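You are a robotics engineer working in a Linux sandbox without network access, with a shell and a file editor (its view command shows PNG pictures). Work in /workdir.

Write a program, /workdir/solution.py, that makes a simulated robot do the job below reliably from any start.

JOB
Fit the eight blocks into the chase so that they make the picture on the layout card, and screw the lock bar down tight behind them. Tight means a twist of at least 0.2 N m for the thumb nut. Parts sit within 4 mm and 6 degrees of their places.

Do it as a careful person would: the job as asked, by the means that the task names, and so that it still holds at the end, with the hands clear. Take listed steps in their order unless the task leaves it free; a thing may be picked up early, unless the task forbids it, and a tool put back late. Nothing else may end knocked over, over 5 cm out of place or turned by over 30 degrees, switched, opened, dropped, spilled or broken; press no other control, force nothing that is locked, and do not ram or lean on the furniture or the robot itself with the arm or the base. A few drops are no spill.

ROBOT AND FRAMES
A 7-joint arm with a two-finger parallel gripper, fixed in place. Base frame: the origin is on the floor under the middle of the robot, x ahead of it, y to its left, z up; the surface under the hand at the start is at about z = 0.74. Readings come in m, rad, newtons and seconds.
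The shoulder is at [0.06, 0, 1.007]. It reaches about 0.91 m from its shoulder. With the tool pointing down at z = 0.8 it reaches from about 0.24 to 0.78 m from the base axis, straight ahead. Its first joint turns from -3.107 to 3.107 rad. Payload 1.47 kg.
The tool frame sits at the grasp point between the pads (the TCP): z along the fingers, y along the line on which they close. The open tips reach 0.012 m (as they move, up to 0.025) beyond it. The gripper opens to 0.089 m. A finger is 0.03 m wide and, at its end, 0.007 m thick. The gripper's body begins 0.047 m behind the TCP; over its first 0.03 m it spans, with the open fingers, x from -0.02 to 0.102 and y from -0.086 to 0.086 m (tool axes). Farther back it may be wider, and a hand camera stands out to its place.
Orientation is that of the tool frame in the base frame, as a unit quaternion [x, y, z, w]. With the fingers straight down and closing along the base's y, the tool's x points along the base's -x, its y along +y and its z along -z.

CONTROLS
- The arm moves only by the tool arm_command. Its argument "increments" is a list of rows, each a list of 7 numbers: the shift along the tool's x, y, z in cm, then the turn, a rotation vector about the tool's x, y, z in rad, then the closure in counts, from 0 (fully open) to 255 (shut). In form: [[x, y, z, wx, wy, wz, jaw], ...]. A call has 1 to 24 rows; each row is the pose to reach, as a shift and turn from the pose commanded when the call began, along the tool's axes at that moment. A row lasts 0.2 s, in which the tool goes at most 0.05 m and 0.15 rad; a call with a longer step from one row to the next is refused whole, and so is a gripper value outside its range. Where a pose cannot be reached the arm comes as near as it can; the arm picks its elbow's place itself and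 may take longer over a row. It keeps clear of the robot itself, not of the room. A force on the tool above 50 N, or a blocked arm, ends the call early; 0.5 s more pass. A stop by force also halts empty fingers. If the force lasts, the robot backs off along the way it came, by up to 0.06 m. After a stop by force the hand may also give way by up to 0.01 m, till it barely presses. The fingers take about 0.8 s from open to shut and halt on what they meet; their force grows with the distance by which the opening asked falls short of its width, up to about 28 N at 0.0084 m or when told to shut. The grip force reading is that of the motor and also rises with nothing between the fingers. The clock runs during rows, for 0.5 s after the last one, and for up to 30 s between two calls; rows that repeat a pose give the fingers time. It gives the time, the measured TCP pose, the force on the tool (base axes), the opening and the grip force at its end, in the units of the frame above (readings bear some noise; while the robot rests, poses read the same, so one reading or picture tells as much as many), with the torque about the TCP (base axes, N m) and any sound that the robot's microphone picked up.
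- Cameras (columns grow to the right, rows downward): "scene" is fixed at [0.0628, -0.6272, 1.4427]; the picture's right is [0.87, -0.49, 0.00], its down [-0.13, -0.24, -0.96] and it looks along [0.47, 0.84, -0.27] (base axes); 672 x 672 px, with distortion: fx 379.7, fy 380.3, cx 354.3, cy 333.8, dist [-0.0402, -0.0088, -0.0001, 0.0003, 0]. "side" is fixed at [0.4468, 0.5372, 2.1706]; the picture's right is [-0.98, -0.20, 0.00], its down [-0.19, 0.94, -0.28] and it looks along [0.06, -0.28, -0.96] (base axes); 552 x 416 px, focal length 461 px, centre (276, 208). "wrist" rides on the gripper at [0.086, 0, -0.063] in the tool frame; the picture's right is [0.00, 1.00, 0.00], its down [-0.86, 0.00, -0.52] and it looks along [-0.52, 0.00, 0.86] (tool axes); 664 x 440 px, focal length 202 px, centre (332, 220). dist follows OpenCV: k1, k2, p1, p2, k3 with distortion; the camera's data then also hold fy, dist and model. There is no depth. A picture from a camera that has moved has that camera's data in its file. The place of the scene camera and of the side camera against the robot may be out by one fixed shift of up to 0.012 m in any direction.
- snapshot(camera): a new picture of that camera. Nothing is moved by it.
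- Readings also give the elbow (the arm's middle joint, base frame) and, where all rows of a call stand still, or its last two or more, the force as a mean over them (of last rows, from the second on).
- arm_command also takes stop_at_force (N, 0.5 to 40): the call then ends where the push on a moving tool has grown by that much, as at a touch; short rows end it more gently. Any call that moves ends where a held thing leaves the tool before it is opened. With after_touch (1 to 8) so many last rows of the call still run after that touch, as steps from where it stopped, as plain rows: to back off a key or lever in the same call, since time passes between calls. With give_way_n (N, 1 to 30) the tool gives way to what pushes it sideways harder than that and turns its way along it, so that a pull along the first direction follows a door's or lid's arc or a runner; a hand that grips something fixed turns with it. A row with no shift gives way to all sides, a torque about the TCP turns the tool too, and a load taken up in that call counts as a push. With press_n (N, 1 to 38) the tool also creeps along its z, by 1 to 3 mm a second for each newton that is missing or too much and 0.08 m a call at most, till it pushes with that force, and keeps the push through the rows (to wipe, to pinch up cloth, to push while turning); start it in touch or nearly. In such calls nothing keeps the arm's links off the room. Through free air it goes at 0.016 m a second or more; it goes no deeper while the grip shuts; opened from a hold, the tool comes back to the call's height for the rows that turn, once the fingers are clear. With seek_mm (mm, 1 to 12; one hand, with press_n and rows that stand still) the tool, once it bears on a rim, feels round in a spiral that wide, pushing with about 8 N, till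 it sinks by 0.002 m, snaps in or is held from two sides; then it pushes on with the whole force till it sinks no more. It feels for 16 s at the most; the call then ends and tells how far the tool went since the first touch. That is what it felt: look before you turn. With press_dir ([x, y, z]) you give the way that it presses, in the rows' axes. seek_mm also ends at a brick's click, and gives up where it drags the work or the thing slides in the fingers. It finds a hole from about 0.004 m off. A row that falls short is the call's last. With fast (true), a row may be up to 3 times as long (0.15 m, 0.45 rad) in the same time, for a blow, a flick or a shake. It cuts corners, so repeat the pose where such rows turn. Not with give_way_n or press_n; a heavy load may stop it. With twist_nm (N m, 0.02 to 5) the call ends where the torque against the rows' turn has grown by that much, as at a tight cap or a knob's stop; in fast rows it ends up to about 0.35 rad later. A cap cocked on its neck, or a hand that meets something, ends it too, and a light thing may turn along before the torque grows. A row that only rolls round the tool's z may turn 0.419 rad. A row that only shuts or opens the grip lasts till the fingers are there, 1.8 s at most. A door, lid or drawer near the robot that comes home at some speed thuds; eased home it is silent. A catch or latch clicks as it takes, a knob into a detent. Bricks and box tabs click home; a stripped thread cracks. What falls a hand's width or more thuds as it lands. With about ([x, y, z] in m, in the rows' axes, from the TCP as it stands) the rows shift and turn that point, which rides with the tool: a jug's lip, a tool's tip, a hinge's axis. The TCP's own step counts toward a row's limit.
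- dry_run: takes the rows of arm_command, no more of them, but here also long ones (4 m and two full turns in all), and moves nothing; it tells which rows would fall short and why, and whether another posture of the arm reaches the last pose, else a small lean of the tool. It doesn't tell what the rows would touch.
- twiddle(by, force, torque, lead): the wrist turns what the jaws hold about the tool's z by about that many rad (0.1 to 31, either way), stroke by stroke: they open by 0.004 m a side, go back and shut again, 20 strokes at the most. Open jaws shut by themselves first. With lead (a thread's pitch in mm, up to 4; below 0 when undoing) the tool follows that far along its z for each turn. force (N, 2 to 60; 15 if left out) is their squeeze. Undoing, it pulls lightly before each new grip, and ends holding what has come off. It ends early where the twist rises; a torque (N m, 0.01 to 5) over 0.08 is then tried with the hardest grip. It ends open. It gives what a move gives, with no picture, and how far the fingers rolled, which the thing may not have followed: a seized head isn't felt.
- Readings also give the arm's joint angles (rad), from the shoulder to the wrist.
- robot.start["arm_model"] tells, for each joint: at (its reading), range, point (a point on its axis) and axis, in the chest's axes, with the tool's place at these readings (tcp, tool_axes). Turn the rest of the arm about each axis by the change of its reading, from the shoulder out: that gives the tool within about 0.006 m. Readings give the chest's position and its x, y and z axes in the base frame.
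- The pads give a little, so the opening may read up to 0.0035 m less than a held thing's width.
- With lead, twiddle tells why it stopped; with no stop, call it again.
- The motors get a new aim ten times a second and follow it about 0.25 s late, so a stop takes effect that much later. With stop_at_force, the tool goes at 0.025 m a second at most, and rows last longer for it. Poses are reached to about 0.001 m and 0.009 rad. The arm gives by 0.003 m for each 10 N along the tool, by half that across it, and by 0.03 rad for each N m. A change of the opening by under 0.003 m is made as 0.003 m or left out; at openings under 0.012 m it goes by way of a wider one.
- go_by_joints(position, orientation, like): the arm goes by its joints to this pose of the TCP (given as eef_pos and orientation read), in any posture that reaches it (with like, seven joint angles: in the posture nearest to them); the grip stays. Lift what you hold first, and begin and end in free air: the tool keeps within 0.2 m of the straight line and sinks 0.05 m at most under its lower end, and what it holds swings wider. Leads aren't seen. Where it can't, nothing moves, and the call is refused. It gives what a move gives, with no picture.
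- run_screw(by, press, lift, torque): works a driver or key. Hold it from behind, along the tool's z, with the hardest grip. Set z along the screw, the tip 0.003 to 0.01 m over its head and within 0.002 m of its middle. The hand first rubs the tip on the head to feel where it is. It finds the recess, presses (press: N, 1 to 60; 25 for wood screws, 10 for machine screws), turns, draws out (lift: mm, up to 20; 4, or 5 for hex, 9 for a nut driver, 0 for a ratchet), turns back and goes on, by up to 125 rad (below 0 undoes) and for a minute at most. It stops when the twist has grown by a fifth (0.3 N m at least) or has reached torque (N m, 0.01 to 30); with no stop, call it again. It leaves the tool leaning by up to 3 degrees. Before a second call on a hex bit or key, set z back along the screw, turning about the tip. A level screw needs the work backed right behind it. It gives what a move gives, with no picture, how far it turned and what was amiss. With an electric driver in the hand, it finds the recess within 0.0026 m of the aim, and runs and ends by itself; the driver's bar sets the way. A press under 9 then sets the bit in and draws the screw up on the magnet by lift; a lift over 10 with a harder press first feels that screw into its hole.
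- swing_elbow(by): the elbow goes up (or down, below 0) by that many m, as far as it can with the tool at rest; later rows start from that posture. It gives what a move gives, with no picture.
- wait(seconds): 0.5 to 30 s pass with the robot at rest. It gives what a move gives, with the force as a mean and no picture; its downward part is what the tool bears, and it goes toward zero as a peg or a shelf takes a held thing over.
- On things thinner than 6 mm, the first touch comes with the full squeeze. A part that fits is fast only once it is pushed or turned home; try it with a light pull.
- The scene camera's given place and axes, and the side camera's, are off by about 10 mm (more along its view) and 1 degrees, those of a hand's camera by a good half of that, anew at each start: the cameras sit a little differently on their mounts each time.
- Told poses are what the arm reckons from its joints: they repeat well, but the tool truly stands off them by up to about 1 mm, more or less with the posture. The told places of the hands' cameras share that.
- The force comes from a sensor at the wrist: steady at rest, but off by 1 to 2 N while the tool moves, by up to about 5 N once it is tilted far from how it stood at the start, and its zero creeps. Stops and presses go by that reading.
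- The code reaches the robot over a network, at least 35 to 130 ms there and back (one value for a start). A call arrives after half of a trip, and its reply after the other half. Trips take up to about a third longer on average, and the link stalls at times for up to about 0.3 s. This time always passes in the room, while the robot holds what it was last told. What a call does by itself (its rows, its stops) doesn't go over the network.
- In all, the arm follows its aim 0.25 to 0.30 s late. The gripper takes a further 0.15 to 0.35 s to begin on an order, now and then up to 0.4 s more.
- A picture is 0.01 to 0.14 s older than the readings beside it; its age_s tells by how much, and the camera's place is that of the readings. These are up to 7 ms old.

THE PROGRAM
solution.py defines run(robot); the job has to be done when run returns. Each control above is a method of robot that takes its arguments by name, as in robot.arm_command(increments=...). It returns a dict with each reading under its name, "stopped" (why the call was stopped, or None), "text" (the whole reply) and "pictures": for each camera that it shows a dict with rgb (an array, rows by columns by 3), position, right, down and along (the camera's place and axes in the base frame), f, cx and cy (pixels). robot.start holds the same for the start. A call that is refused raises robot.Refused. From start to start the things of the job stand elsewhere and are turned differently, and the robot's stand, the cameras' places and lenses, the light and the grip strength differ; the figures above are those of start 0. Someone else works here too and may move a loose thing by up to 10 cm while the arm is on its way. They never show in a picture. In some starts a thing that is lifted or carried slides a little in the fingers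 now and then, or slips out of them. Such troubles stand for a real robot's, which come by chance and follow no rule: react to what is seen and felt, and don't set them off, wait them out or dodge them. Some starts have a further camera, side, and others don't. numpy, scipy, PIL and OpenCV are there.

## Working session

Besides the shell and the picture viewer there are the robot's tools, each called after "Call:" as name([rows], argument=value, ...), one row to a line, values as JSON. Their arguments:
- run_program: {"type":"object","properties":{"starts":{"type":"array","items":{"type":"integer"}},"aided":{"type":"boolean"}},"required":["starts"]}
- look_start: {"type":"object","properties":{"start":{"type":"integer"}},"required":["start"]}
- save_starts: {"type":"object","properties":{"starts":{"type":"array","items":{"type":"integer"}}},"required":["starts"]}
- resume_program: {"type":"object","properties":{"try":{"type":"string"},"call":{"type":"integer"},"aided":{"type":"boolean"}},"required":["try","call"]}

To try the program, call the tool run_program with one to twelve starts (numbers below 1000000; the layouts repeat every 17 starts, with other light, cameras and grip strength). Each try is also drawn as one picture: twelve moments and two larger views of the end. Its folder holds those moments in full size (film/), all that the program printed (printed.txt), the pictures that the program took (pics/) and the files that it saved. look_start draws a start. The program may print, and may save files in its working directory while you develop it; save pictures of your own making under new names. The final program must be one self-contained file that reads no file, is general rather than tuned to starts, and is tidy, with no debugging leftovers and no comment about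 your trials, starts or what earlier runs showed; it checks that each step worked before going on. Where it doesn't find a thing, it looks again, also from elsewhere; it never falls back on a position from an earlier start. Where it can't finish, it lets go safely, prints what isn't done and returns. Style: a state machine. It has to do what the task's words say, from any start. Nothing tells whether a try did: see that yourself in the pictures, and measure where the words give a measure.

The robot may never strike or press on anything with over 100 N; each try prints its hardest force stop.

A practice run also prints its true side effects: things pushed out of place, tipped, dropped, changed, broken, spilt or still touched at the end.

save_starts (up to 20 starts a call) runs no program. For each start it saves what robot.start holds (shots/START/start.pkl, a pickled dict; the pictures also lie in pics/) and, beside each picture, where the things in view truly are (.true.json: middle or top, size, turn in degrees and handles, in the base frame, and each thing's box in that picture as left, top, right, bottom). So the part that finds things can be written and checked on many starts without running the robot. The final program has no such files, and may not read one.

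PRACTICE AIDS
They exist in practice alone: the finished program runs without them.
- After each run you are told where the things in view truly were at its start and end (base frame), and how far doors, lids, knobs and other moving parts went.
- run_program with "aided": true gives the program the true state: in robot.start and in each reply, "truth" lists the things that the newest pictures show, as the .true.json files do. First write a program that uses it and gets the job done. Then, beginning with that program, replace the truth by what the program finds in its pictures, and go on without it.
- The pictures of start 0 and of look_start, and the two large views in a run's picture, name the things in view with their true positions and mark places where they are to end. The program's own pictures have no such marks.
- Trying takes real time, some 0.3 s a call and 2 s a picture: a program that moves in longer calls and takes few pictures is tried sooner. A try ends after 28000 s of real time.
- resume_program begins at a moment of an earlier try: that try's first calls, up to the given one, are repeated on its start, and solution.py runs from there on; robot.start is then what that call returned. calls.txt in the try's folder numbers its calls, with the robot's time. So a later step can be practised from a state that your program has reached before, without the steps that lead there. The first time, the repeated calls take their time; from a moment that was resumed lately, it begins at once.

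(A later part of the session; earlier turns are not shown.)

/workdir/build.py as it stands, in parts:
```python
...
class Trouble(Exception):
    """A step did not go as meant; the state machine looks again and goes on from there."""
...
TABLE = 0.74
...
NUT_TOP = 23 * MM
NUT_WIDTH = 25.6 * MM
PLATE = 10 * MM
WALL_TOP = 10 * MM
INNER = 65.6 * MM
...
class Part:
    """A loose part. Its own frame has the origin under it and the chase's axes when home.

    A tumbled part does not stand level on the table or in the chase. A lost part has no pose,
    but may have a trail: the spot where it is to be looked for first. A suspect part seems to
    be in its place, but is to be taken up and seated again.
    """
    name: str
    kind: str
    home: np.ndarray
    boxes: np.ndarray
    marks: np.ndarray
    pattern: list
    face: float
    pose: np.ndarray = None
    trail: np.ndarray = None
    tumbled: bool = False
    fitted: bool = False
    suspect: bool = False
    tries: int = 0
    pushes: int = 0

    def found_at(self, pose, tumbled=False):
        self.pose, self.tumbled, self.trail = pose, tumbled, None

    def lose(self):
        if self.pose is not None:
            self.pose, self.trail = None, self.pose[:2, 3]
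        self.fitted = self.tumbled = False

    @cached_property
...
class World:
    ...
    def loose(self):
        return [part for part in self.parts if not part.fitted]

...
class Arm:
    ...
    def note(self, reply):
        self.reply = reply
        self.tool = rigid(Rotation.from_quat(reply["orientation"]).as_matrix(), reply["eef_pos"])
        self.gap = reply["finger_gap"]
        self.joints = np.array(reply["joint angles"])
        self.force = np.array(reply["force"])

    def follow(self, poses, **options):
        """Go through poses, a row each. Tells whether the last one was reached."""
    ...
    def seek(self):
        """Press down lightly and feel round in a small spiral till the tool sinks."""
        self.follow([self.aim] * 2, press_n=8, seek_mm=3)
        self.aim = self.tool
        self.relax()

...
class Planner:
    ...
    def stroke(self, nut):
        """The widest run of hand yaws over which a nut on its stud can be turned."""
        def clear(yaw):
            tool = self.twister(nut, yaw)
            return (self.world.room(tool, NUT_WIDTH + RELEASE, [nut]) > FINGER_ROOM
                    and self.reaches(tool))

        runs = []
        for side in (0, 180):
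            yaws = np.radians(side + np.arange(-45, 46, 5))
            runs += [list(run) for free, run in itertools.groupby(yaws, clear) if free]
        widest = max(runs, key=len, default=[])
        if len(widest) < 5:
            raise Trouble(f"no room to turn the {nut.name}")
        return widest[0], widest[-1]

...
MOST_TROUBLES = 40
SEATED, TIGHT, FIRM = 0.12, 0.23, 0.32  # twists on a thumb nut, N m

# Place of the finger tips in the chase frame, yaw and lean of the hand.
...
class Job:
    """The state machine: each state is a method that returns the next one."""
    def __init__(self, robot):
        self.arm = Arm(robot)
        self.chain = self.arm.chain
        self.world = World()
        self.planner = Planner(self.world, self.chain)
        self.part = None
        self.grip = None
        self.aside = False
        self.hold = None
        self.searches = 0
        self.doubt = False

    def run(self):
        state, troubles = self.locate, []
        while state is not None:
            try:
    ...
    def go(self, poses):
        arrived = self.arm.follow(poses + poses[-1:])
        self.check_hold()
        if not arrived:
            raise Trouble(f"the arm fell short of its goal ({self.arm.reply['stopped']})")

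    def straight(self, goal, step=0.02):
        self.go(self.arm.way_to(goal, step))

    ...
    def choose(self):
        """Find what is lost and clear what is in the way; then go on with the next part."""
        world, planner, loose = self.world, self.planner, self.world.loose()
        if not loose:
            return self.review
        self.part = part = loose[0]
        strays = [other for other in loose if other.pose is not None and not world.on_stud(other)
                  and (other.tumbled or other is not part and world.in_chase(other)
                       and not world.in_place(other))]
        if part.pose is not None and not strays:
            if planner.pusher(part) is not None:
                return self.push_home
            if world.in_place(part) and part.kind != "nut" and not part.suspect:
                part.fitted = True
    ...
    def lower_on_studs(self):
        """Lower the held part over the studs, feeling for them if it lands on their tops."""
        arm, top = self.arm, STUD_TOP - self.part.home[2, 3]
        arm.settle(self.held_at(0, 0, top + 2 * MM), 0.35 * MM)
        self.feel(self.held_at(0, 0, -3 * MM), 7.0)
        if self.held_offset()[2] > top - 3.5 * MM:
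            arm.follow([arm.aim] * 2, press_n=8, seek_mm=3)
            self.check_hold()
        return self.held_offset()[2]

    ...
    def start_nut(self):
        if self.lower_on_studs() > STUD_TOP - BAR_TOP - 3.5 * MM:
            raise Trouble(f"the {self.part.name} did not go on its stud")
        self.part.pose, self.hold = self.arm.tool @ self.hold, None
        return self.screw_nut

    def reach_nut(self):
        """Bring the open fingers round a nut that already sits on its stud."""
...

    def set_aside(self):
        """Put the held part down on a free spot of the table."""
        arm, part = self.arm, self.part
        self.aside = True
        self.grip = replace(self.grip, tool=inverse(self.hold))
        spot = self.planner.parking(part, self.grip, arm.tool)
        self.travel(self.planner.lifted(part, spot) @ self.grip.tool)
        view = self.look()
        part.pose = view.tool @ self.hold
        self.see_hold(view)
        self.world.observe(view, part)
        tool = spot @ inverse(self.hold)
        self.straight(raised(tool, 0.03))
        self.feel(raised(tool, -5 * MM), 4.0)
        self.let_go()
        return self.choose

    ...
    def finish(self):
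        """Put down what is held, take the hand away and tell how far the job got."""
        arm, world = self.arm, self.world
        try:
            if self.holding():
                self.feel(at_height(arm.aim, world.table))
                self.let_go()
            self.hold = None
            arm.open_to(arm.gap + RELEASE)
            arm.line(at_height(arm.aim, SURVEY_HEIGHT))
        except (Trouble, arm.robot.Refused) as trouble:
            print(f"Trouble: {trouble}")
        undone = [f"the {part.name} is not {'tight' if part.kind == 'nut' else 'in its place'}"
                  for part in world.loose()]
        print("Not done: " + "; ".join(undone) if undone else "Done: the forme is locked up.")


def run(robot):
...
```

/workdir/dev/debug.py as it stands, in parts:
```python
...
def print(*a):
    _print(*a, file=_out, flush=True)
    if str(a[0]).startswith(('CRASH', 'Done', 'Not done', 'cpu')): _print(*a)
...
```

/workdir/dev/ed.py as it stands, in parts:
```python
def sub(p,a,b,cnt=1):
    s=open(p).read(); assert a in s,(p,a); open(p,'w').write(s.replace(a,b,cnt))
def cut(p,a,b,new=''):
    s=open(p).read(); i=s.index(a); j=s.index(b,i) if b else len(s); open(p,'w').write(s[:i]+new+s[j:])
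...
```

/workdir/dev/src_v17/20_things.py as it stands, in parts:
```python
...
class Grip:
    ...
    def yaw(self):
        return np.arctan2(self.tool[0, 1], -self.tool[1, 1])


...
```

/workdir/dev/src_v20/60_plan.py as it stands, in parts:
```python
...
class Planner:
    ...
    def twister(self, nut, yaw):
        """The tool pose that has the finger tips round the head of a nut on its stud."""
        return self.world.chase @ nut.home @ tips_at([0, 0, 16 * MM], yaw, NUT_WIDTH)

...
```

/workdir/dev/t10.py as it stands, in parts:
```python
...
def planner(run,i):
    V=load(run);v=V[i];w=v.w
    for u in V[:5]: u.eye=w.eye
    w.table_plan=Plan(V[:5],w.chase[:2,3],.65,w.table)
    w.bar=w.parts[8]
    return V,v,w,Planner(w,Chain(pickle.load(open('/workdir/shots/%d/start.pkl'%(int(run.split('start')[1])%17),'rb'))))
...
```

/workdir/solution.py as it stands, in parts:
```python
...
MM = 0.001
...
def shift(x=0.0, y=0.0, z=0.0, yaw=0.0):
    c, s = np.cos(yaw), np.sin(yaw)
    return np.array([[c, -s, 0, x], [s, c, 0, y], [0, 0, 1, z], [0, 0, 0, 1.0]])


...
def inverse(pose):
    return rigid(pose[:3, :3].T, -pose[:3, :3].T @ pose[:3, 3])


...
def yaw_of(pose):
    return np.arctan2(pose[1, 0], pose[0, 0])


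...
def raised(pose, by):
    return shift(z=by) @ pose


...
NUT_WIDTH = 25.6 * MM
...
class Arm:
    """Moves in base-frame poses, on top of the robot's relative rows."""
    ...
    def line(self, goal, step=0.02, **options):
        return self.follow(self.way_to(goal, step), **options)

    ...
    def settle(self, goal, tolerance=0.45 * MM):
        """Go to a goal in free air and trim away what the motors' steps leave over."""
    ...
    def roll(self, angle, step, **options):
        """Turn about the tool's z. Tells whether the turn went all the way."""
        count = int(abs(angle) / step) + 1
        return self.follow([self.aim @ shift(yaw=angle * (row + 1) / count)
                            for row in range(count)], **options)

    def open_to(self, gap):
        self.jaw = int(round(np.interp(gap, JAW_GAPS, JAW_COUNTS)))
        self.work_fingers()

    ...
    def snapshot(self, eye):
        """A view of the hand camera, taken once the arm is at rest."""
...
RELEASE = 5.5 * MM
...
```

Call:
resume_program(try="031_start305", call=653, aided=true)

```text
start 305: the program ran to its end; ended at 952 s after 80 calls; force stops 0; side effects: none; picture: runs/050_start305/film.png
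truly, at the start (base frame, m): hook block middle [0.526, 0.082, 0.752], turned 120.0 degrees; large square block middle [0.12, 0.481, 0.752], turned 56.0 degrees; zigzag block middle [0.525, 0.245, 0.752], turned 86.0 degrees; branch block middle [0.187, 0.369, 0.752], turned -2.0 degrees; long block middle [0.138, 0.591, 0.752], turned -101.0 degrees; corner block middle [0.278, 0.449, 0.752], turned -58.0 degrees; short block middle [0.439, 0.196, 0.752], turned -115.0 degrees; small square block middle [0.466, 0.139, 0.752], turned 68.0 degrees; lock bar middle [0.778, 0.115, 0.757], turned 159.0 degrees; thumb nut middle [0.005, 0.715, 0.751], turned -119.0 degrees; thumb nut middle [0.23, 0.645, 0.751], turned -119.0 degrees
truly, at the end (base frame, m): hook block middle [0.374, 0.387, 0.762], turned -38.0 degrees; large square block middle [0.425, 0.347, 0.762], turned -38.0 degrees; zigzag block middle [0.358, 0.367, 0.762], turned -38.0 degrees; branch block middle [0.383, 0.314, 0.762], turned -38.0 degrees; long block middle [0.333, 0.337, 0.762], turned -38.0 degrees; corner block middle [0.377, 0.287, 0.762], turned -38.0 degrees; short block middle [0.307, 0.325, 0.762], turned -38.0 degrees; small square block middle [0.338, 0.301, 0.762], turned -38.0 degrees; lock bar middle [0.422, 0.408, 0.767], turned -38.0 degrees; thumb nut middle [0.39, 0.438, 0.774], turned 144.0 degrees; thumb nut middle [0.23, 0.645, 0.751], turned -119.0 degrees; layout card middle [0.508, 0.509, 0.873], turned -38.0 degrees
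left [-0.04, 0.05, -0.03] [-0.7, -0.5, 1.4] [([0.422, 0.408, 0.767], -38.0, 0, [0.75, 0.784]), ([0.39, 0.438, 0.773], 122.0, 0, [0.762, 0.785]), ([0.23, 0.645, 0.751], -119.0, 0, [0.74, 0.763])]
0.4:0.20/0.9 1.8:0.19/0.9 3.0:0.18/0.9 4.1:0.18/0.9 5.3:0.15/0.9 6.5:0.15/0.9 7.5:0.15/0.9 9.0:0.13/0.9 [([0.422, 0.408, 0.767], -38.0, 0, [0.75, 0.784]), ([0.39, 0.438, 0.773], 122.0, 0, [0.762, 0.785]), ([0.23, 0.645, 0.751], -119.0, 0, [0.74, 0.763])]
9.8:0.11/0.9 11.1:0.11/0.5 12.1:0.10/0.5 13.5:0.08/0.5 14.6:0.07/0.5 15.8:0.04/0.5 17.0:0.01/0.2 17.9:0.06/0.2 [([0.422, 0.408, 0.767], -38.0, 0, [0.75, 0.784]), ([0.39, 0.438, 0.773], 121.0, 0, [0.762, 0.785]), ([0.23, 0.645, 0.751], -119.0, 0, [0.74, 0.763])]
19.1:0.13/0.2 20.0:0.17/0.2 21.3:0.13/0.2 22.3:0.24/0.2 23.5:0.28/0.2 24.6:0.25/0.5 25.7:0.25/0.5 26.8:0.20/0.5 [([0.422, 0.408, 0.767], -38.0, 0, [0.75, 0.784]), ([0.39, 0.438, 0.773], 120.0, 0, [0.762, 0.785]), ([0.23, 0.645, 0.751], -119.0, 0, [0.74, 0.763])]
28.1:0.23/0.5 29.3:0.21/0.5 30.6:0.21/0.5 31.6:0.22/0.9 32.7:0.17/0.9 33.9:0.20/0.9 35.2:0.16/0.9 36.3:0.15/0.9 [([0.422, 0.408, 0.767], -38.0, 0, [0.75, 0.784]), ([0.39, 0.438, 0.773], 120.0, 0, [0.762, 0.785]), ([0.23, 0.645, 0.751], -119.0, 0, [0.74, 0.763])]
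35.5:-0.14/0.9 34.7:-0.13/0.9 33.1:-0.11/0.9 32.4:-0.10/0.9 31.1:-0.11/0.9 29.9:-0.10/0.5 28.6:-0.09/0.5 27.7:-0.01/0.5 26.6:-0.07/0.5 25.4:-0.02/0.5 24.1:-0.02/0.2 22.8:-0.09/0.2 [([0.422, 0.408, 0.767], -38.0, 0, [0.75, 0.784]), ([0.39, 0.438, 0.773], 120.0, 0, [0.762, 0.785]), ([0.23, 0.645, 0.751], -119.0, 0, [0.74, 0.763])]
22.1:-0.09/0.2 20.7:-0.16/0.2 19.8:-0.20/0.2 18.6:-0.25/0.2 17.4:-0.21/0.2 16.2:-0.18/0.2 15.1:-0.14/0.2 13.8:-0.14/0.2 12.6:-0.13/0.2 11.7:-0.09/0.2 10.4:-0.05/0.2 9.2:-0.05/0.2 [([0.422, 0.408, 0.767], -38.0, 0, [0.75, 0.784]), ([0.39, 0.438, 0.773], 130.0, 0, [0.762, 0.785]), ([0.23, 0.645, 0.751], -119.0, 0, [0.74, 0.763])]
8.0:-0.02/0.2 6.8:-0.02/0.2 5.5:-0.02/0.2 4.6:-0.02/0.2 3.4:-0.01/0.2 2.2:-0.02/0.2 0.9:-0.02/0.2 -0.2:-0.02/0.2 -1.1:-0.02/0.2 -2.5:-0.01/0.2 -3.6:-0.02/0.2 -4.8:-0.03/0.2 [([0.422, 0.408, 0.767], -38.0, 0, [0.75, 0.784]), ([0.39, 0.438, 0.774], 144.0, 0, [0.762, 0.785]), ([0.23, 0.645, 0.751], -119.0, 0, [0.74, 0.763])]
```

```bash
cd /workdir && cat > dev/p5.py <<'EOF'

# ---- practice: how far strokes of several speeds take a seated nut
def run(robot):
    robot.start["pictures"] = robot.snapshot(camera="wrist")["pictures"]
    arm = Arm(robot)
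    def nuts():
        return [t["yaw"] for t in robot.snapshot(camera="wrist")["truth"] if "nut" in t["name"]]
    right = arm.aim
    left = shift(-0.088 * np.cos(np.radians(-38)), -0.088 * np.sin(np.radians(-38))) @ right
    def reach(base):
        arm.open_to(NUT_WIDTH + RELEASE)
        arm.line(raised(arm.aim, 0.03)); arm.line(raised(base, 0.03)); arm.line(base, 0.008); arm.settle(base)
    def stroke(name, base, step):
        arm.line(base); arm.open_to(0)
        arm.roll(0.6, step)
        print(name, step, arm.reply["moment"][2], arm.reply.get("sound"), end=" ")
        arm.open_to(NUT_WIDTH + RELEASE)
        print(nuts())
    reach(left)
    for step in (0.04, 0.04, 0.04):
        stroke("L", left, step)
    reach(right)
    for step in (0.04, 0.04, 0.04):
        stroke("R", right, step)
    reach(left)
    for step in (0.04, 0.04, 0.1, 0.1, 0.21, 0.21, 0.31, 0.31, 0.31):
        stroke("L", left, step)
    arm.line(left)
    m0 = robot.wait(seconds=1)["moment"][2]
    arm.open_to(0)
    out = []
    for k in range(60):
        arm.roll(-0.02 if k >= 20 else 0.03, 0.04)
        out.append("%.1f:%.2f/%.1f" % (np.degrees(yaw_of(inverse(left) @ arm.tool)), arm.reply["moment"][2] - m0, arm.gap / MM - 25))
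    print(" ".join(out), nuts())
    print(list(arm.reply))
    arm.open_to(NUT_WIDTH + RELEASE)
EOF
cat src/*.py dev/p5.py > solution.py
```

```text
(no output)
```

Call:
resume_program(try="031_start305", call=834, aided=true)

```text
start 305: the program ran to its end; ended at 1313 s after 156 calls; force stops 0; side effects: none; picture: runs/051_start305/film.png
truly, at the start (base frame, m): hook block middle [0.526, 0.082, 0.752], turned 120.0 degrees; large square block middle [0.12, 0.481, 0.752], turned 56.0 degrees; zigzag block middle [0.525, 0.245, 0.752], turned 86.0 degrees; branch block middle [0.187, 0.369, 0.752], turned -2.0 degrees; long block middle [0.138, 0.591, 0.752], turned -101.0 degrees; corner block middle [0.278, 0.449, 0.752], turned -58.0 degrees; short block middle [0.439, 0.196, 0.752], turned -115.0 degrees; small square block middle [0.466, 0.139, 0.752], turned 68.0 degrees; lock bar middle [0.778, 0.115, 0.757], turned 159.0 degrees; thumb nut middle [0.005, 0.715, 0.751], turned -119.0 degrees; thumb nut middle [0.23, 0.645, 0.751], turned -119.0 degrees
truly, at the end (base frame, m): hook block middle [0.374, 0.387, 0.762], turned -38.0 degrees; large square block middle [0.425, 0.347, 0.762], turned -38.0 degrees; zigzag block middle [0.358, 0.367, 0.762], turned -38.0 degrees; branch block middle [0.383, 0.314, 0.762], turned -38.0 degrees; long block middle [0.333, 0.337, 0.762], turned -38.0 degrees; corner block middle [0.377, 0.287, 0.762], turned -38.0 degrees; short block middle [0.307, 0.325, 0.762], turned -38.0 degrees; small square block middle [0.338, 0.301, 0.762], turned -38.0 degrees; lock bar middle [0.422, 0.408, 0.767], turned -38.0 degrees; thumb nut middle [0.39, 0.438, 0.773], turned 118.0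 degrees; thumb nut middle [0.46, 0.383, 0.773], turned 109.0 degrees; layout card middle [0.508, 0.509, 0.873], turned -38.0 degrees
L 0.04 0.25 None [109.0, 113.0]
L 0.04 0.28 None [108.0, 113.0]
L 0.04 0.23 None [108.0, 113.0]
R 0.04 0.25 None [108.0, 110.0]
R 0.04 0.19 None [108.0, 110.0]
R 0.04 0.26 None [108.0, 109.0]
L 0.04 0.18 None [107.0, 109.0]
L 0.04 0.21 None [107.0, 109.0]
L 0.1 0.19 None [107.0, 109.0]
L 0.1 0.13 None [106.0, 109.0]
L 0.21 0.18 None [106.0, 109.0]
L 0.21 0.12 None [106.0, 109.0]
L 0.31 0.17 None [106.0, 109.0]
L 0.31 0.17 None [106.0, 109.0]
L 0.31 0.12 None [106.0, 109.0]
1.6:0.06/0.2 3.2:0.13/0.2 4.9:0.22/0.2 6.5:0.26/0.2 8.4:0.27/0.5 10.2:0.23/0.5 11.7:0.24/0.5 13.6:0.17/0.9 15.4:0.18/0.9 17.0:0.17/0.9 18.8:0.16/0.9 20.6:0.11/0.9 22.5:0.13/0.9 24.0:0.11/0.9 25.8:0.09/0.5 27.8:0.00/0.5 29.4:-0.01/0.5 31.3:-0.03/0.2 32.8:0.04/0.2 34.3:0.14/0.2 33.6:-0.17/0.2 32.9:-0.22/0.2 31.7:-0.26/0.2 30.8:-0.26/0.2 29.5:-0.27/0.5 28.4:-0.25/0.5 27.0:-0.22/0.5 25.9:-0.21/0.5 24.8:-0.22/0.5 23.6:-0.18/0.9 22.4:-0.19/0.9 21.1:-0.18/0.9 19.8:-0.19/0.9 18.5:-0.08/0.9 17.8:-0.15/0.9 16.3:-0.11/0.9 15.1:-0.13/0.9 14.1:-0.11/0.9 12.7:-0.11/0.9 11.9:-0.10/0.9 10.6:-0.04/0.5 9.6:-0.09/0.5 8.3:-0.08/0.5 7.4:-0.08/0.5 5.9:-0.04/0.5 4.8:-0.03/0.2 3.9:-0.04/0.2 2.5:-0.11/0.2 1.5:-0.14/0.2 0.3:-0.16/0.2 -0.6:-0.19/0.2 -2.0:-0.27/0.2 -2.8:-0.25/0.2 -4.0:-0.19/0.2 -5.4:-0.21/0.2 -6.5:-0.15/0.2 -7.7:-0.16/0.2 -9.0:-0.14/0.2 -9.8:-0.12/0.2 -11.3:-0.10/0.2 [117.0, 109.0]
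['stopped', 'text', 'clock', 'eef_pos', 'orientation', 'force', 'moment', 'finger_gap', 'gripper_force', 'joint angles', 'elbow', "joints allow a turn about the tool's z of", 'chest position', 'chest axes', 'truth', 'pictures']
```

```bash
cd /workdir && cat src/40_world.py | sed -n 1,130p; cat dev/ed.py dev/mk.sh dev/sum.sh; cat dev/debug.py; cat dev/miss.py
```

```text
# --------------------------------------------------------------------------- what is where

CARD_MARGIN = 5 * MM
AMPLE = 0.02
HEIGHT_WORTH = np.array([1, 1, 1.5])


class World:
    """Where the chase, the card and the parts are, as far as the pictures have told."""

    def __init__(self):
        self.eye = Eye()
        self.parts = make_parts()
        self.bar = next(part for part in self.parts if part.kind == "bar")
        self.table = TABLE
        self.chase = None
        self.card = None
        self.table_plan = None

    def card_body(self):
        return self.card @ CARD_FACE, CARD_BOXES

    def part_bodies(self, *left_out):
        return [(part.pose, part.boxes) for part in self.parts
                if part.pose is not None and part not in left_out]

    def loose(self):
        return [part for part in self.parts if not part.fitted]

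    def movable(self):
        """The parts that may be taken up: once the lock bar is in, what is fitted stays."""
        return self.loose() if self.bar.fitted else self.parts

    def locked(self):
        return any(part.pose is not None and self.on_stud(part) for part in self.parts)

    def offset_of(self, part):
        """The shift and the turn by which a part lies off its place."""
        return six_of(inverse(self.chase @ part.home) @ part.pose)

    def lag_of(self, part):
        """How far the hindmost corner of a part still has to go toward the closed end."""
        return (carry(nudge(self.offset_of(part)), part.corners) - part.corners)[:, 1].max()

    def in_place(self, part):
        offset = np.abs(self.offset_of(part))
        return offset[:3].max() < 3.3 * MM and offset[3:].max() < 0.06

    def on_stud(self, part):
        x, y, z = np.abs(self.offset_of(part)[:3])
        return part.kind == "nut" and max(x, y, z / 2) < 4 * MM and tilt_of(part.pose) < 0.2

    def in_chase(self, part):
        if part.pose is None:
            return False
        points = carry(inverse(self.chase) @ part.pose, part.boxes.mean(2))
        return footprint_distance(points, PLATE_BOXES).min() < 0

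    def best_view(self, views, pose):
        """The view that shows a spot best."""
        spot = carry(pose, np.c_[disc(np.zeros(2), 0.03, 8), np.full(8, 0.02)])

        def worth(view):
            shown = view.shows(view.project(spot)) & (view.hits(spot, [view.gripper]) > 1)
            sight = view.pose[:3, 3] - pose[:3, 3]
            return shown.mean() ** 4 * sight[2] / np.linalg.norm(sight) ** 3

        return max(views, key=worth)

    # The chase and the card

    def trace_chase(self, view, reaches=(8, 4, 2, 1.5)):
        return fit_marks(view, lambda x: self.chase @ nudge(x), [0.01] * 5 + [0.1], CHASE_MARKS,
                         reaches, backs=self.part_bodies())

    def find_chase(self, views, middle):
        matches = Plan(views, middle, 0.6, self.table + 0.015).matches(CHASE_PATTERN, 2, 4, 60)
        if matches and matches[0][0] > 0.78:
            self.chase = at_height(matches[0][1], self.table + PLATE)
            if not self.calibrate(views, 0.0002):
                self.chase = None

    def calibrate(self, views, height_spread):
        """Learn the camera's error and the chase's pose together. Tells whether they agree."""
        fits = [self.trace_chase(view) for view in views]
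        traces = [fit.trace for fit in fits if fit.agreement > 0.5 and len(fit.trace.points) > 90]
        if not traces:
            return False
        self.chase, miss = calibrate(traces, self.chase, self.eye, height_spread)
        self.table = self.chase[2, 3] - PLATE
        return miss < 0.45

    def find_card(self, views):
        plan = Plan(views, self.chase[:2, 3], 0.65, self.table)
        for score, pose in plan.matches(CARD_PATTERN, 1, 4, 120):
            fits = [self.trace_card(view, pose, (8, 4, 2)) for view in views]
            fit = max(fits, key=lambda one: one.agreement * len(one.trace.points))
            if score > 0.85 and fit.agreement > 0.5:
                self.card, self.table_plan = fit.pose @ inverse(CARD_FACE), plan

    @staticmethod
    def trace_card(view, pose, reaches):
        return fit_marks(view, lambda x: pose @ shift(x[0], x[1], 0, x[2]) @ CARD_FACE,
                         (0.02, 0.02, 0.1), CARD_MARKS, reaches)

    # The parts

    def surroundings(self, part):
        """What may hide a part's edges. To a block, a wall counts as a neighbour of its height."""
        fixed, others = [(self.chase, CHASE_BOXES), self.card_body()], self.part_bodies(part)
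        if part.kind == "nut":
            return dict(own=part.boxes, covers=fixed + others)
        if part.kind == "block":
            others.append((self.chase, WALL_BOXES + mm_boxes(((-1, 1), (-1, 1), (0, 11)))))
        return dict(own=part.boxes, covers=fixed, backs=others)

    def ground_at(self, part, pose):
        """The height at which a part stands level at some place."""
        x, y = carry(inverse(self.chase), pose[:3, 3])[:2]
        on_bar = self.bar.fitted and part.kind == "nut" and y > 5 * CELL
        return self.table + (PLATE + on_bar * BAR_TOP) * (abs(x) < INNER and 0 < y < 0.17)

    def trace_part(self, view, part, pose, slack):
        """Fit a level part that lies within so many metres of a pose."""
        reach = np.clip(slack * view.focal / np.linalg.norm((view.pose - pose)[:3, 3]), 2, 9)
        pose = at_height(pose, self.ground_at(part, pose))
        return fit_level(view, pose, part.marks, (reach, (reach + 1) / 2, 1.5, 1.5),
                         **self.surroundings(part))
def sub(p,a,b,cnt=1):
    s=open(p).read(); assert a in s,(p,a); open(p,'w').write(s.replace(a,b,cnt))
def cut(p,a,b,new=''):
    s=open(p).read(); i=s.index(a); j=s.index(b,i) if b else len(s); open(p,'w').write(s[:i]+new+s[j:])
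import glob
H,T,V,W,A,P,J=[glob.glob('/workdir/src/%d_*.py'%n)[0] for n in (10,20,30,40,50,60,70)];D='/workdir/dev/debug.py'
cd /workdir; cat src/*.py dev/debug.py $1 > solution.py; python3 -c "import solution"
cd /workdir
for r in runs/$1_*; do echo "== $r  pushes $(grep -c '\] push_home' $r/dbg.txt) asides $(grep -c '\] set_aside' $r/dbg.txt)"; sh dev/brief.sh $(basename $r) 110 | grep -v "push_home\|finish\|^Done\|tumbled0"; done; date


# ---- development only
import pickle as _pk, time as _tm, traceback as _tb
np.set_printoptions(suppress=True, linewidth=200, precision=1)
_LOG = []; _S = dict(job=None, truth=None, calls=0, state='')
def _mm(pose): return np.round(six_of(pose) * [1e3, 1e3, 1e3, 57.3, 57.3, 57.3], 1)
_out = open('dbg.txt', 'w') if __name__ != 'solution' else None; _print = print
def print(*a):
    _print(*a, file=_out, flush=True)
    if str(a[0]).startswith(('CRASH', 'Done', 'Not done', 'cpu')): _print(*a)
class _Spy:
    def __init__(s, r): s._r = r
    def __getattr__(s, n):
        a = getattr(s._r, n)
        if n in ('start', 'Refused'): return a
        def f(*x, **k):
            o = a(*x, **k); _S['calls'] += 1
            if n == 'snapshot': _S['truth'] = o.get('truth'); _S['pic'] = dict(o['pictures']['wrist']); _S['pic']['rgb'] = cv2.imencode('.jpg', np.uint8(_S['pic']['rgb']), [cv2.IMWRITE_JPEG_QUALITY, 98, cv2.IMWRITE_JPEG_SAMPLING_FACTOR, cv2.IMWRITE_JPEG_SAMPLING_FACTOR_444])[1].ravel()
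            j = _S['job']
            if n not in ('snapshot',) and (o.get('stopped') or any(q in k for q in ('stop_at_force', 'press_n', 'twist_nm', 'torque'))):
                where = ''
                if j.world.chase is not None and j.part is not None:
                    T = rigid(Rotation.from_quat(o['orientation']).as_matrix(), o['eef_pos'])
                    where = _mm(inverse(j.world.chase @ j.part.home) @ T @ (j.hold if j.hold is not None else DOWN))
                    F = np.array(o['force']) @ j.world.chase[:3, :3]
                    st = (o.get('stopped') or '')
                    print(f"    #{_S['calls']} {n[:4]} {where} F{F} gap {o['finger_gap']*1e3:.1f}", 'TWIST%s' % k['twist_nm'] if 'torque grew' in st else 'TOUCH' if 'changed by as much' in st else st[:150])
            return o
        return f
_look = Job.look
def look(s):
    v = _look(s); w = s.world
    _LOG.append(dict(tag=_S['state'], pic=_S['pic'], p=v.tool[:3, 3], R=v.tool[:3, :3], gap=s.arm.gap, q=s.arm.joints, truth=_S['truth'], call=_S['calls'],
                     mount=w.eye.mount, gains=w.eye.gains, chase=w.chase, card=w.card, table=w.table, hold=s.hold, part=s.part and s.part.name, width=s.grip and s.grip.width,
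                     poses=[(p.pose, p.fitted) for p in w.parts], tumbled=[p.tumbled for p in w.parts]))
    return v
Job.look = look
_see = Job.see_hold
def see_hold(s, view):
    h = s.hold; ok = _see(s, view); print('    hold', ok, 'change', _mm(inverse(h) @ s.hold)); return ok
Job.see_hold = see_hold
_solve = Tumble.solve
def solve(s):
    r = _solve(s); t = [(np.round(np.array(t['centre'])*1e3), t.get('tilt', 0)) for t in (_S['truth'] or []) if t['name'] in s.part.name and np.linalg.norm(t['centre'][:2] - r[2][:2, 3]) < .15]
    print('    tumble', s.part.name, 'share %.2f' % r[1], 'tilt %.0f' % np.degrees(tilt_of(r[2])), carry(r[2], (s.part.corners.max(0) + s.part.corners.min(0)) / 2) * 1e3, 'true', *[x for y in t for x in y], 'chase', carry(inverse(s.world.chase), r[2][:3, 3]) * 1e3)
    _LOG[-1].setdefault('finds', []).append((s.part.name, r)); return r
Tumble.solve = solve
def _wrap(name):
    f = getattr(Job, name)
    def g(s):
        _S['state'] = name
        if name not in ('choose',): print(f"[{s.arm.reply['clock']:.0f}s #{_S['calls']} v{len(_LOG)}] {name} {s.part.name if s.part else ''}", (f'w{s.grip.width*1e3:.0f} back{s.grip.set_back*1e3:.0f} aside{int(s.aside)} tumbled{int(s.part.tumbled)} {s.grip.tool[:3,3]*1e3} y{s.grip.tool[:3,1]} lean {s.grip.lean*57.3:.0f} tilt {tilt_of(s.arm.tool@DOWN)*57.3:.0f}' if name == 'grasp' else ''), (f'q {np.round(s.arm.joints,1)}' if name in('grasp','seat_block') else ''))
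        r = f(s)
        if name == 'calibrate': print('    mount', _mm(s.world.eye.mount), 'table %.4f' % s.world.table, 'card', _mm(inverse(s.world.chase) @ s.world.card), 'missing', [p.name for p in s.world.parts if p.pose is None])
        if name == 'inspect' and s.part.pose is not None: print('    offset', _mm(inverse(s.world.chase @ s.part.home) @ s.part.pose))
        return r
    setattr(Job, name, g)
for _n in 'locate calibrate survey choose approach grasp bring seat_block seat_bar start_nut screw_nut inspect push_home set_aside recover finish review hunt reach_nut'.split():
    if hasattr(Job, _n): _wrap(_n)
def run(robot):
    job = Job(_Spy(robot)); _S['job'] = job; t0 = _tm.process_time()
    try: job.run()
    except Exception: print('CRASH', _tb.format_exc())
    finally:
        w = job.world
        print('cpu', round(_tm.process_time() - t0), 'views', len(_LOG))
        if w.chase is not None: print('CHASE', *np.round([*w.chase[:3, 3], yaw_of(w.chase)], 5).tolist())
        _pk.dump(_LOG, open('log.pkl', 'wb'))

# ---- practice: miss the studs on purpose; in every second layout also sweep the blocks after the bar
_los = Job.lower_on_studs; _M = dict(swept=False)
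def lower_on_studs(s):
    rng = np.random.default_rng(_S['calls']); c = s.world.chase
    s.world.chase = c @ shift(*direction(rng.uniform(0, 7)) * rng.uniform(1.5, 2.2) * MM)
    try: return _los(s)
    finally: s.world.chase = c
Job.lower_on_studs = lower_on_studs
_lg = Job.let_go
def let_go(s):
    if _S['state'] == 'seat_bar' and not _M['swept'] and s.world.chase[1, 3] < .15:
        _M['swept'] = True; _r = Job.rise; Job.rise = lambda s: None; _lg(s); Job.rise = _r
        s.arm.settle(at_height(s.arm.aim, s.world.chase[2, 3] + .0465)); s.arm.open_to(FULL_GAP); s.rise(); print('    SWEPT')
    else: _lg(s)
Job.let_go = let_go
```

```bash
cd /workdir/dev && cat > e60.py <<'EOF'
from ed import *
sub(J,'''SEATED, TIGHT, FIRM = 0.12, 0.23, 0.32  # twists on a thumb nut, N m
''','''SEATED, TIGHT, FIRM = 0.12, 0.22, 0.33  # twists on a thumb nut, N m
TWIST_STEP = 0.025
NUT_CHECKS = 3
''')
sub(J,'''        self.doubt = False

    def run(self):''','''        self.doubt = False
        self.trim = np.zeros(2)
        self.checks = []

    def run(self):''')
sub(J,'''        if not loose:
            return self.review
''','''        if not loose:
            return self.check_nuts
''')
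sub(J,'''            arm.follow([arm.aim] * 2, press_n=8, seek_mm=3)
''','''            arm.seek()
''')
cut(J,'''        return self.screw_nut

    def screw_nut(self):''','''    def set_aside(self):''','''        return self.tighten_nut if self.part.fitted else self.screw_nut

    def grip_nut(self, yaw):
        """Take a new grip on the nut, with the hand at a yaw. Returns the twist read before it."""
        arm = self.arm
        arm.open_to(NUT_WIDTH + RELEASE)
        tool = shift(*self.trim) @ self.planner.twister(self.part, yaw)
        arm.roll(yaw_of(inverse(arm.aim) @ tool), 0.35)
        arm.line(tool)
        arm.idle, zero = arm.force, arm.twist
        arm.open_to(0)
        if abs(arm.gap - NUT_WIDTH) > 2 * MM:
            self.part.fitted = False
            raise Trouble(f"the {self.part.name} is not on its stud")
        return zero

    def wring_nut(self):
        """Turn the nut in small steps till it is firm or the fingers slip. Returns the twists.

        The pads bite best at one phase of the knurl, and the next grip is taken just before it.
        """
        arm, nut = self.arm, self.part
        end, begin = self.planner.stroke(nut)
        yaws = np.arange(begin - (begin - nut.bite) % KNURL, end, -TWIST_STEP)
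        zero, twists = self.grip_nut(yaws[0]), []
        for _ in yaws:
            arm.roll(TWIST_STEP, 2 * TWIST_STEP)
            twists.append(arm.twist - zero)
            if twists[-1] > FIRM or max(twists) > max(TIGHT, 1.4 * twists[-1]):
                break
        nut.bite = yaws[np.argmax(twists)] + TWIST_STEP
        return twists

    def screw_nut(self):
        """Run the nut down, stroke by stroke, till it bears on the bar."""
        arm, nut = self.arm, self.part
        end, begin = self.planner.stroke(nut)
        nut.suspect, self.checks, stalls = True, [], 0
        for _ in range(int(9 * 2 * np.pi / (begin - end))):
            self.grip_nut(begin)
            stalls = 0 if arm.roll(begin - end, 0.22, twist_nm=SEATED) else stalls + 1
            self.trim = np.clip(self.trim + 0.06 * MM * (arm.force - arm.idle)[:2], -2 * MM, 2 * MM)
            nut.fitted = stalls > 0 and max(self.wring_nut()) > TIGHT
            if nut.fitted or stalls > 5:
                break
        return self.leave_nut

    def tighten_nut(self):
        """Note whether a seated nut bears the twist at once, and make it as firm as it will go."""
        twists = self.wring_nut()
        self.checks.append(max(twists[:4]) > TIGHT)
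        for _ in range(2):
            if max(twists) < FIRM:
                twists += self.wring_nut()
        self.part.fitted = max(twists) > TIGHT
        return self.leave_nut

    def leave_nut(self):
        nut = self.part
        nut.found_at(self.world.chase @ nut.home)
        self.arm.open_to(NUT_WIDTH + RELEASE)
        self.straight(raised(self.arm.aim, 0.03), 0.008)
        if not nut.fitted:
            raise Trouble(f"the {nut.name} did not come tight")
        return self.choose

    def nuts_hold(self):
        return sum(self.checks[-NUT_CHECKS:]) == NUT_CHECKS

    def check_nuts(self):
        """Go over the nuts in turn till they stay tight: tightening one can slacken the other."""
        if self.nuts_hold() or len(self.checks) > 5 * NUT_CHECKS:
            return self.review
        self.part = self.world.nuts[len(self.checks) % 2]
        return self.reach_nut

''')
sub(J,'''                  for part in world.loose()]
''','''                  for part in world.loose()]
        if not undone and not self.nuts_hold():
            undone.append("the thumb nuts do not stay tight")
''')
sub(W,'''        self.table = TABLE
''','''        self.nuts = [part for part in self.parts if part.kind == "nut"]
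        self.table = TABLE
''')
sub(A,'''        self.force = np.array(reply["force"])
''','''        self.force = np.array(reply["force"])
        self.twist = reply["moment"][2]
''')
sub(T,'''NUT_WIDTH = 25.6 * MM
''','''NUT_WIDTH = 25.6 * MM
KNURL = np.pi / 6
''')
sub(T,'''    be in its place, but is to be taken up and seated again.
''','''    be in its place, but is to be taken up and seated again. A nut's bite is the yaw of the hand
    at which the fingers hold its knurl best.
''')
sub(T,'''    pushes: int = 0
''','''    pushes: int = 0
    bite: float = 0.0
''')
sub(D,"hunt reach_nut'","hunt reach_nut tighten_nut'")
sub(D,"def _wrap(name):",'''_wring = Job.wring_nut
def wring_nut(s):
    t = _wring(s); e, b = s.planner.stroke(s.part); tr = ''
    if _S['truth'] is not None:
        tr = [(x['yaw'] - np.degrees(yaw_of(s.world.chase))) % 360 // 1 for x in s.arm.robot.snapshot(camera='wrist')['truth'] if 'nut' in x['name'] and x['centre'][2] > .765]
    print('    WRING', s.part.name[:5], '%.0f..%.0f' % (np.degrees(e), np.degrees(b)), 'grip', s.arm.reply['gripper_force'], ' '.join('%.0f' % (100 * x) for x in t), '|', *tr); return t
Job.wring_nut = wring_nut
def _wrap(name):''')
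EOF
python3 e60.py && cd .. && sh dev/mk.sh && awk 'length>100' src/*.py; grep -n "stroke" src/60_plan.py; cat dev/brief.sh
```

```text
234:    def stroke(self, nut):
# brief.sh RUN : troubles, finds and rescue grasps
grep -v "^    #\|approach\|hold True\|\] bring\|\] recover\|inspect\|offset\|seat_b\|set_aside\|\] hunt\|\] review\|locate\|calibrate\|mount\|start_nut\|screw_nut\|CHASE\|^cpu" runs/$1/dbg.txt | grep -v "aside0" | awk '/DROP/{print; getline; next} {print}' | sed 's/ block//g; s/ thumb nut//; s/ q \[.*//; s/  */ /g; s/back0 aside1 //; s/ chase \[/ @[/; s/\.[0-9]\([] ]\)/\1/g; s/\. / /g' | cut -c1-${2:-130}
```

```bash
cd /workdir/dev && python3 - <<'EOF'
from ed import *
sub(P,"        if len(widest) < 5:\n","        if not widest or widest[-1] - widest[0] < 1.1 * KNURL:\n")
EOF
cd .. && sh dev/mk.sh
```

```text
(no output)
```

Call:
run_program(starts=[300,301,302,303,304,305,306,307], aided=true)

```text
start 300: the program ran to its end; ended at 1234 s after 1005 calls; force stops 0; side effects: none; picture: runs/052_start300/film.png
truly, at the start (base frame, m): hook block middle [0.427, -0.164, 0.752], turned 168.0 degrees; large square block middle [0.391, 0.429, 0.752], turned -3.0 degrees; zigzag block middle [0.654, 0.003, 0.752], turned -24.0 degrees; branch block middle [0.335, 0.269, 0.752], turned -67.0 degrees; long block middle [0.491, 0.441, 0.752], turned 57.0 degrees; corner block middle [0.533, 0.353, 0.752], turned 114.0 degrees; short block middle [0.519, -0.023, 0.752], turned 25.0 degrees; small square block middle [0.599, -0.164, 0.752], turned 24.0 degrees; lock bar middle [0.604, -0.338, 0.757], turned -152.0 degrees; thumb nut middle [0.367, 0.083, 0.751], turned 28.0 degrees; thumb nut middle [0.304, 0.378,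 0.751], turned -103.0 degrees
truly, at the end (base frame, m): hook block middle [0.509, 0.166, 0.762], turned -79.0 degrees; large square block middle [0.521, 0.102, 0.762], turned -79.0 degrees; zigzag block middle [0.484, 0.161, 0.762], turned -79.0 degrees; branch block middle [0.468, 0.105, 0.762], turned -79.0 degrees; long block middle [0.445, 0.155, 0.762], turned -79.0 degrees; corner block middle [0.445, 0.088, 0.762], turned -79.0 degrees; short block middle [0.418, 0.163, 0.762], turned -79.0 degrees; small square block middle [0.425, 0.124, 0.762], turned -79.0 degrees; lock bar middle [0.559, 0.149, 0.767], turned -80.0 degrees; thumb nut middle [0.571, 0.107, 0.773], turned -74.0 degrees; thumb nut middle [0.555, 0.193, 0.773], turned 104.0 degrees; layout card middle [0.718, 0.293, 0.873], turned -81.0 degrees
Done: the forme is locked up.
cpu 33 views 75

start 301: the program ran to its end; ended at 1200 s after 907 calls; force stops 0; side effects: none; picture: runs/052_start301/film.png
truly, at the start (base frame, m): hook block middle [0.579, -0.031, 0.752], turned -49.0 degrees; large square block middle [0.199, 0.398, 0.752], turned 58.0 degrees; zigzag block middle [0.647, 0.195, 0.752], turned 57.0 degrees; branch block middle [0.247, 0.289, 0.752], turned -55.0 degrees; long block middle [0.324, 0.47, 0.752], turned -146.0 degrees; corner block middle [0.329, 0.376, 0.752], turned 134.0 degrees; short block middle [0.533, 0.092, 0.752], turned -133.0 degrees; small square block middle [0.693, 0.113, 0.752], turned -149.0 degrees; lock bar middle [0.674, -0.188, 0.757], turned -154.0 degrees; thumb nut middle [0.385, 0.154, 0.751], turned 35.0 degrees; thumb nut middle [0.481, 0.358, 0.751], turned -16.0 degrees; layout card middle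 [0.719, 0.465, 0.873], turned -58.0 degrees
truly, at the end (base frame, m): hook block middle [0.485, 0.244, 0.762], turned -51.0 degrees; large square block middle [0.527, 0.194, 0.762], turned -51.0 degrees; zigzag block middle [0.465, 0.227, 0.762], turned -51.0 degrees; branch block middle [0.479, 0.171, 0.762], turned -50.0 degrees; long block middle [0.435, 0.204, 0.762], turned -51.0 degrees; corner block middle [0.467, 0.145, 0.762], turned -50.0 degrees; short block middle [0.407, 0.198, 0.762], turned -51.0 degrees; small square block middle [0.432, 0.168, 0.762], turned -51.0 degrees; lock bar middle [0.537, 0.254, 0.767], turned -51.0 degrees; thumb nut middle [0.568, 0.222, 0.773], turned -81.0 degrees; thumb nut middle [0.512, 0.29, 0.773], turned 171.0 degrees; layout card middle [0.719, 0.465, 0.873], turned -58.0 degrees
Done: the forme is locked up.
cpu 38 views 76

start 302: the program ran to its end; ended at 1232 s after 899 calls; force stops 0; side effects: none; picture: runs/052_start302/film.png
truly, at the start (base frame, m): hook block middle [0.542, 0.182, 0.752], turned -125.0 degrees; large square block middle [0.082, 0.551, 0.752], turned 27.0 degrees; zigzag block middle [0.523, 0.428, 0.752], turned 31.0 degrees; branch block middle [0.227, 0.453, 0.752], turned 170.0 degrees; long block middle [0.197, 0.696, 0.752], turned -61.0 degrees; corner block middle [0.338, 0.7, 0.752], turned 128.0 degrees; short block middle [0.428, 0.295, 0.752], turned -167.0 degrees; small square block middle [0.611, 0.311, 0.752], turned 27.0 degrees; lock bar middle [0.681, 0.163, 0.757], turned 17.0 degrees; thumb nut middle [0.023, 0.733, 0.751], turned -169.0 degrees; thumb nut middle [0.275, 0.751, 0.751], turned -122.0 degrees
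truly, at the end (base frame, m): hook block middle [0.376, 0.524, 0.762], turned -42.0 degrees; large square block middle [0.425, 0.481, 0.762], turned -42.0 degrees; zigzag block middle [0.359, 0.505, 0.762], turned -42.0 degrees; branch block middle [0.38, 0.451, 0.762], turned -42.0 degrees; long block middle [0.332, 0.477, 0.762], turned -42.0 degrees; corner block middle [0.373, 0.424, 0.762], turned -42.0 degrees; short block middle [0.305, 0.467, 0.762], turned -42.0 degrees; small square block middle [0.335, 0.44, 0.762], turned -42.0 degrees; lock bar middle [0.426, 0.541, 0.767], turned -42.0 degrees; thumb nut middle [0.396, 0.574, 0.773], turned 50.0 degrees; thumb nut middle [0.461, 0.515, 0.773], turned 112.0 degrees; layout card middle [0.636, 0.69, 0.873], turned -39.0 degrees
Done: the forme is locked up.
cpu 34 views 84

start 303: the program ran to its end; ended at 1143 s after 855 calls; force stops 0; side effects: none; picture: runs/052_start303/film.png
truly, at the start (base frame, m): hook block middle [0.573, 0.023, 0.752], turned 128.0 degrees; large square block middle [0.245, 0.479, 0.752], turned 165.0 degrees; zigzag block middle [0.639, 0.172, 0.752], turned 99.0 degrees; branch block middle [0.3, 0.391, 0.752], turned -75.0 degrees; long block middle [0.456, 0.555, 0.752], turned -113.0 degrees; corner block middle [0.398, 0.424, 0.752], turned 161.0 degrees; short block middle [0.408, 0.147, 0.752], turned -109.0 degrees; small square block middle [0.716, 0.234, 0.752], turned -1.0 degrees; lock bar middle [0.708, 0.02, 0.757], turned 37.0 degrees; thumb nut middle [0.525, 0.489, 0.751], turned 110.0 degrees; thumb nut middle [0.28, 0.676, 0.751], turned 136.0 degrees
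truly, at the end (base frame, m): hook block middle [0.512, 0.331, 0.762], turned -56.0 degrees; large square block middle [0.549, 0.278, 0.762], turned -55.0 degrees; zigzag block middle [0.491, 0.317, 0.762], turned -56.0 degrees; branch block middle [0.5, 0.26, 0.762], turned -55.0 degrees; long block middle [0.459, 0.296, 0.762], turned -56.0 degrees; corner block middle [0.486, 0.235, 0.762], turned -56.0 degrees; short block middle [0.43, 0.292, 0.762], turned -56.0 degrees; small square block middle [0.452, 0.261, 0.762], turned -56.0 degrees; lock bar middle [0.565, 0.336, 0.767], turned -56.0 degrees; thumb nut middle [0.593, 0.302, 0.773], turned 6.0 degrees; thumb nut middle [0.544, 0.375, 0.773], turned -3.0 degrees; layout card middle [0.714, 0.574, 0.873], turned -43.0 degrees
Done: the forme is locked up.
cpu 36 views 81

start 304: the program ran to its end; ended at 1112 s after 763 calls; force stops 0; side effects: none; picture: runs/052_start304/film.png
truly, at the start (base frame, m): hook block middle [0.526, 0.085, 0.752], turned 110.0 degrees; large square block middle [0.068, 0.478, 0.752], turned 36.0 degrees; zigzag block middle [0.538, 0.307, 0.752], turned -142.0 degrees; branch block middle [0.147, 0.378, 0.752], turned -65.0 degrees; long block middle [0.222, 0.609, 0.752], turned -138.0 degrees; corner block middle [0.26, 0.5, 0.752], turned -81.0 degrees; short block middle [0.419, 0.193, 0.752], turned -120.0 degrees; small square block middle [0.542, 0.206, 0.752], turned 49.0 degrees; lock bar middle [0.733, 0.213, 0.757], turned 55.0 degrees; thumb nut middle [-0.027, 0.57, 0.751], turned 144.0 degrees; thumb nut middle [0.241, 0.302, 0.751], turned -46.0 degrees; layout card middle [0.542, 0.561, 0.873], turned -28.0 degrees
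truly, at the end (base frame, m): hook block middle [0.368, 0.401, 0.762], turned -40.0 degrees; large square block middle [0.418, 0.361, 0.762], turned -40.0 degrees; zigzag block middle [0.351, 0.382, 0.762], turned -40.0 degrees; branch block middle [0.375, 0.329, 0.762], turned -40.0 degrees; long block middle [0.326, 0.353, 0.762], turned -40.0 degrees; corner block middle [0.369, 0.301, 0.762], turned -40.0 degrees; short block middle [0.3, 0.342, 0.762], turned -40.0 degrees; small square block middle [0.329, 0.317, 0.762], turned -40.0 degrees; lock bar middle [0.417, 0.421, 0.767], turned -40.0 degrees; thumb nut middle [0.343, 0.546, 0.751], turned -136.0 degrees; thumb nut middle [0.386, 0.453, 0.773], turned -156.0 degrees; layout card middle [0.542, 0.561, 0.873], turned -28.0 degrees
Not done: the right thumb nut is not tight
cpu 73 views 112

start 305: the program ran to its end; ended at 1441 s after 1145 calls; force stops 0; side effects: none; picture: runs/052_start305/film.png
truly, at the start (base frame, m): hook block middle [0.526, 0.082, 0.752], turned 120.0 degrees; large square block middle [0.12, 0.481, 0.752], turned 56.0 degrees; zigzag block middle [0.525, 0.245, 0.752], turned 86.0 degrees; branch block middle [0.187, 0.369, 0.752], turned -2.0 degrees; long block middle [0.138, 0.591, 0.752], turned -101.0 degrees; corner block middle [0.278, 0.449, 0.752], turned -58.0 degrees; short block middle [0.439, 0.196, 0.752], turned -115.0 degrees; small square block middle [0.466, 0.139, 0.752], turned 68.0 degrees; lock bar middle [0.778, 0.115, 0.757], turned 159.0 degrees; thumb nut middle [0.005, 0.715, 0.751], turned -119.0 degrees; thumb nut middle [0.23, 0.645, 0.751], turned -119.0 degrees
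truly, at the end (base frame, m): hook block middle [0.374, 0.387, 0.762], turned -38.0 degrees; large square block middle [0.426, 0.348, 0.762], turned -38.0 degrees; zigzag block middle [0.358, 0.367, 0.762], turned -38.0 degrees; branch block middle [0.383, 0.315, 0.762], turned -38.0 degrees; long block middle [0.333, 0.337, 0.762], turned -38.0 degrees; corner block middle [0.378, 0.286, 0.762], turned -38.0 degrees; short block middle [0.307, 0.325, 0.762], turned -38.0 degrees; small square block middle [0.338, 0.301, 0.762], turned -38.0 degrees; lock bar middle [0.422, 0.408, 0.767], turned -38.0 degrees; thumb nut middle [0.39, 0.438, 0.773], turned 100.0 degrees; thumb nut middle [0.46, 0.383, 0.773], turned 110.0 degrees; layout card middle [0.508, 0.509, 0.873], turned -38.0 degrees
Done: the forme is locked up.
cpu 47 views 100

start 306: the program ran to its end; ended at 1321 s after 1042 calls; force stops 0; side effects: none; picture: runs/052_start306/film.png
truly, at the start (base frame, m): hook block middle [0.611, 0.019, 0.752], turned 33.0 degrees; large square block middle [0.249, 0.435, 0.752], turned 43.0 degrees; zigzag block middle [0.636, 0.189, 0.752], turned 7.0 degrees; branch block middle [0.318, 0.321, 0.752], turned 92.0 degrees; long block middle [0.334, 0.568, 0.752], turned 135.0 degrees; corner block middle [0.396, 0.442, 0.752], turned 124.0 degrees; short block middle [0.593, 0.106, 0.752], turned -62.0 degrees; small square block middle [0.736, 0.133, 0.752], turned -120.0 degrees; lock bar middle [0.819, -0.151, 0.757], turned 135.0 degrees; thumb nut middle [0.45, 0.557, 0.751], turned 94.0 degrees; thumb nut middle [0.23, 0.544, 0.751], turned 162.0 degrees
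truly, at the end (base frame, m): hook block middle [0.526, 0.324, 0.762], turned -48.0 degrees; large square block middle [0.57, 0.277, 0.762], turned -48.0 degrees; zigzag block middle [0.507, 0.307, 0.762], turned -48.0 degrees; branch block middle [0.523, 0.252, 0.762], turned -48.0 degrees; long block middle [0.478, 0.282, 0.762], turned -48.0 degrees; corner block middle [0.513, 0.225, 0.762], turned -48.0 degrees; short block middle [0.45, 0.275, 0.762], turned -48.0 degrees; small square block middle [0.476, 0.246, 0.762], turned -48.0 degrees; lock bar middle [0.577, 0.337, 0.767], turned -48.0 degrees; thumb nut middle [0.551, 0.372, 0.773], turned -19.0 degrees; thumb nut middle [0.61, 0.306, 0.773], turned 35.0 degrees; layout card middle [0.733, 0.392, 0.873], turned -54.0 degrees
Done: the forme is locked up.
cpu 33 views 75

start 307: the program ran to its end; ended at 1225 s after 943 calls; force stops 0; side effects: none; picture: runs/052_start307/film.png
truly, at the start (base frame, m): hook block middle [0.398, -0.296, 0.752], turned 63.0 degrees; large square block middle [0.311, 0.391, 0.752], turned 50.0 degrees; zigzag block middle [0.509, -0.122, 0.752], turned -30.0 degrees; branch block middle [0.29, 0.179, 0.752], turned -107.0 degrees; long block middle [0.431, 0.35, 0.752], turned -164.0 degrees; corner block middle [0.425, 0.246, 0.752], turned 12.0 degrees; short block middle [0.407, -0.167, 0.752], turned 172.0 degrees; small square block middle [0.592, -0.234, 0.752], turned 138.0 degrees; lock bar middle [0.53, -0.41, 0.757], turned 139.0 degrees; thumb nut middle [0.354, 0.487, 0.751], turned 145.0 degrees; thumb nut middle [0.532, 0.48, 0.751], turned 77.0 degrees
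truly, at the end (base frame, m): hook block middle [0.457, 0.085, 0.762], turned -86.0 degrees; large square block middle [0.462, 0.021, 0.762], turned -86.0 degrees; zigzag block middle [0.431, 0.083, 0.762], turned -86.0 degrees; branch block middle [0.41, 0.03, 0.762], turned -86.0 degrees; long block middle [0.393, 0.082, 0.762], turned -86.0 degrees; corner block middle [0.385, 0.015, 0.762], turned -86.0 degrees; short block middle [0.366, 0.093, 0.762], turned -86.0 degrees; small square block middle [0.369, 0.054, 0.762], turned -86.0 degrees; lock bar middle [0.505, 0.064, 0.767], turned -85.0 degrees; thumb nut middle [0.512, 0.02, 0.773], turned -13.0 degrees; thumb nut middle [0.506, 0.108, 0.773], turned -61.0 degrees; layout card middle [0.75, 0.082, 0.873], turned -106.0 degrees
Done: the forme is locked up.
cpu 34 views 80
```

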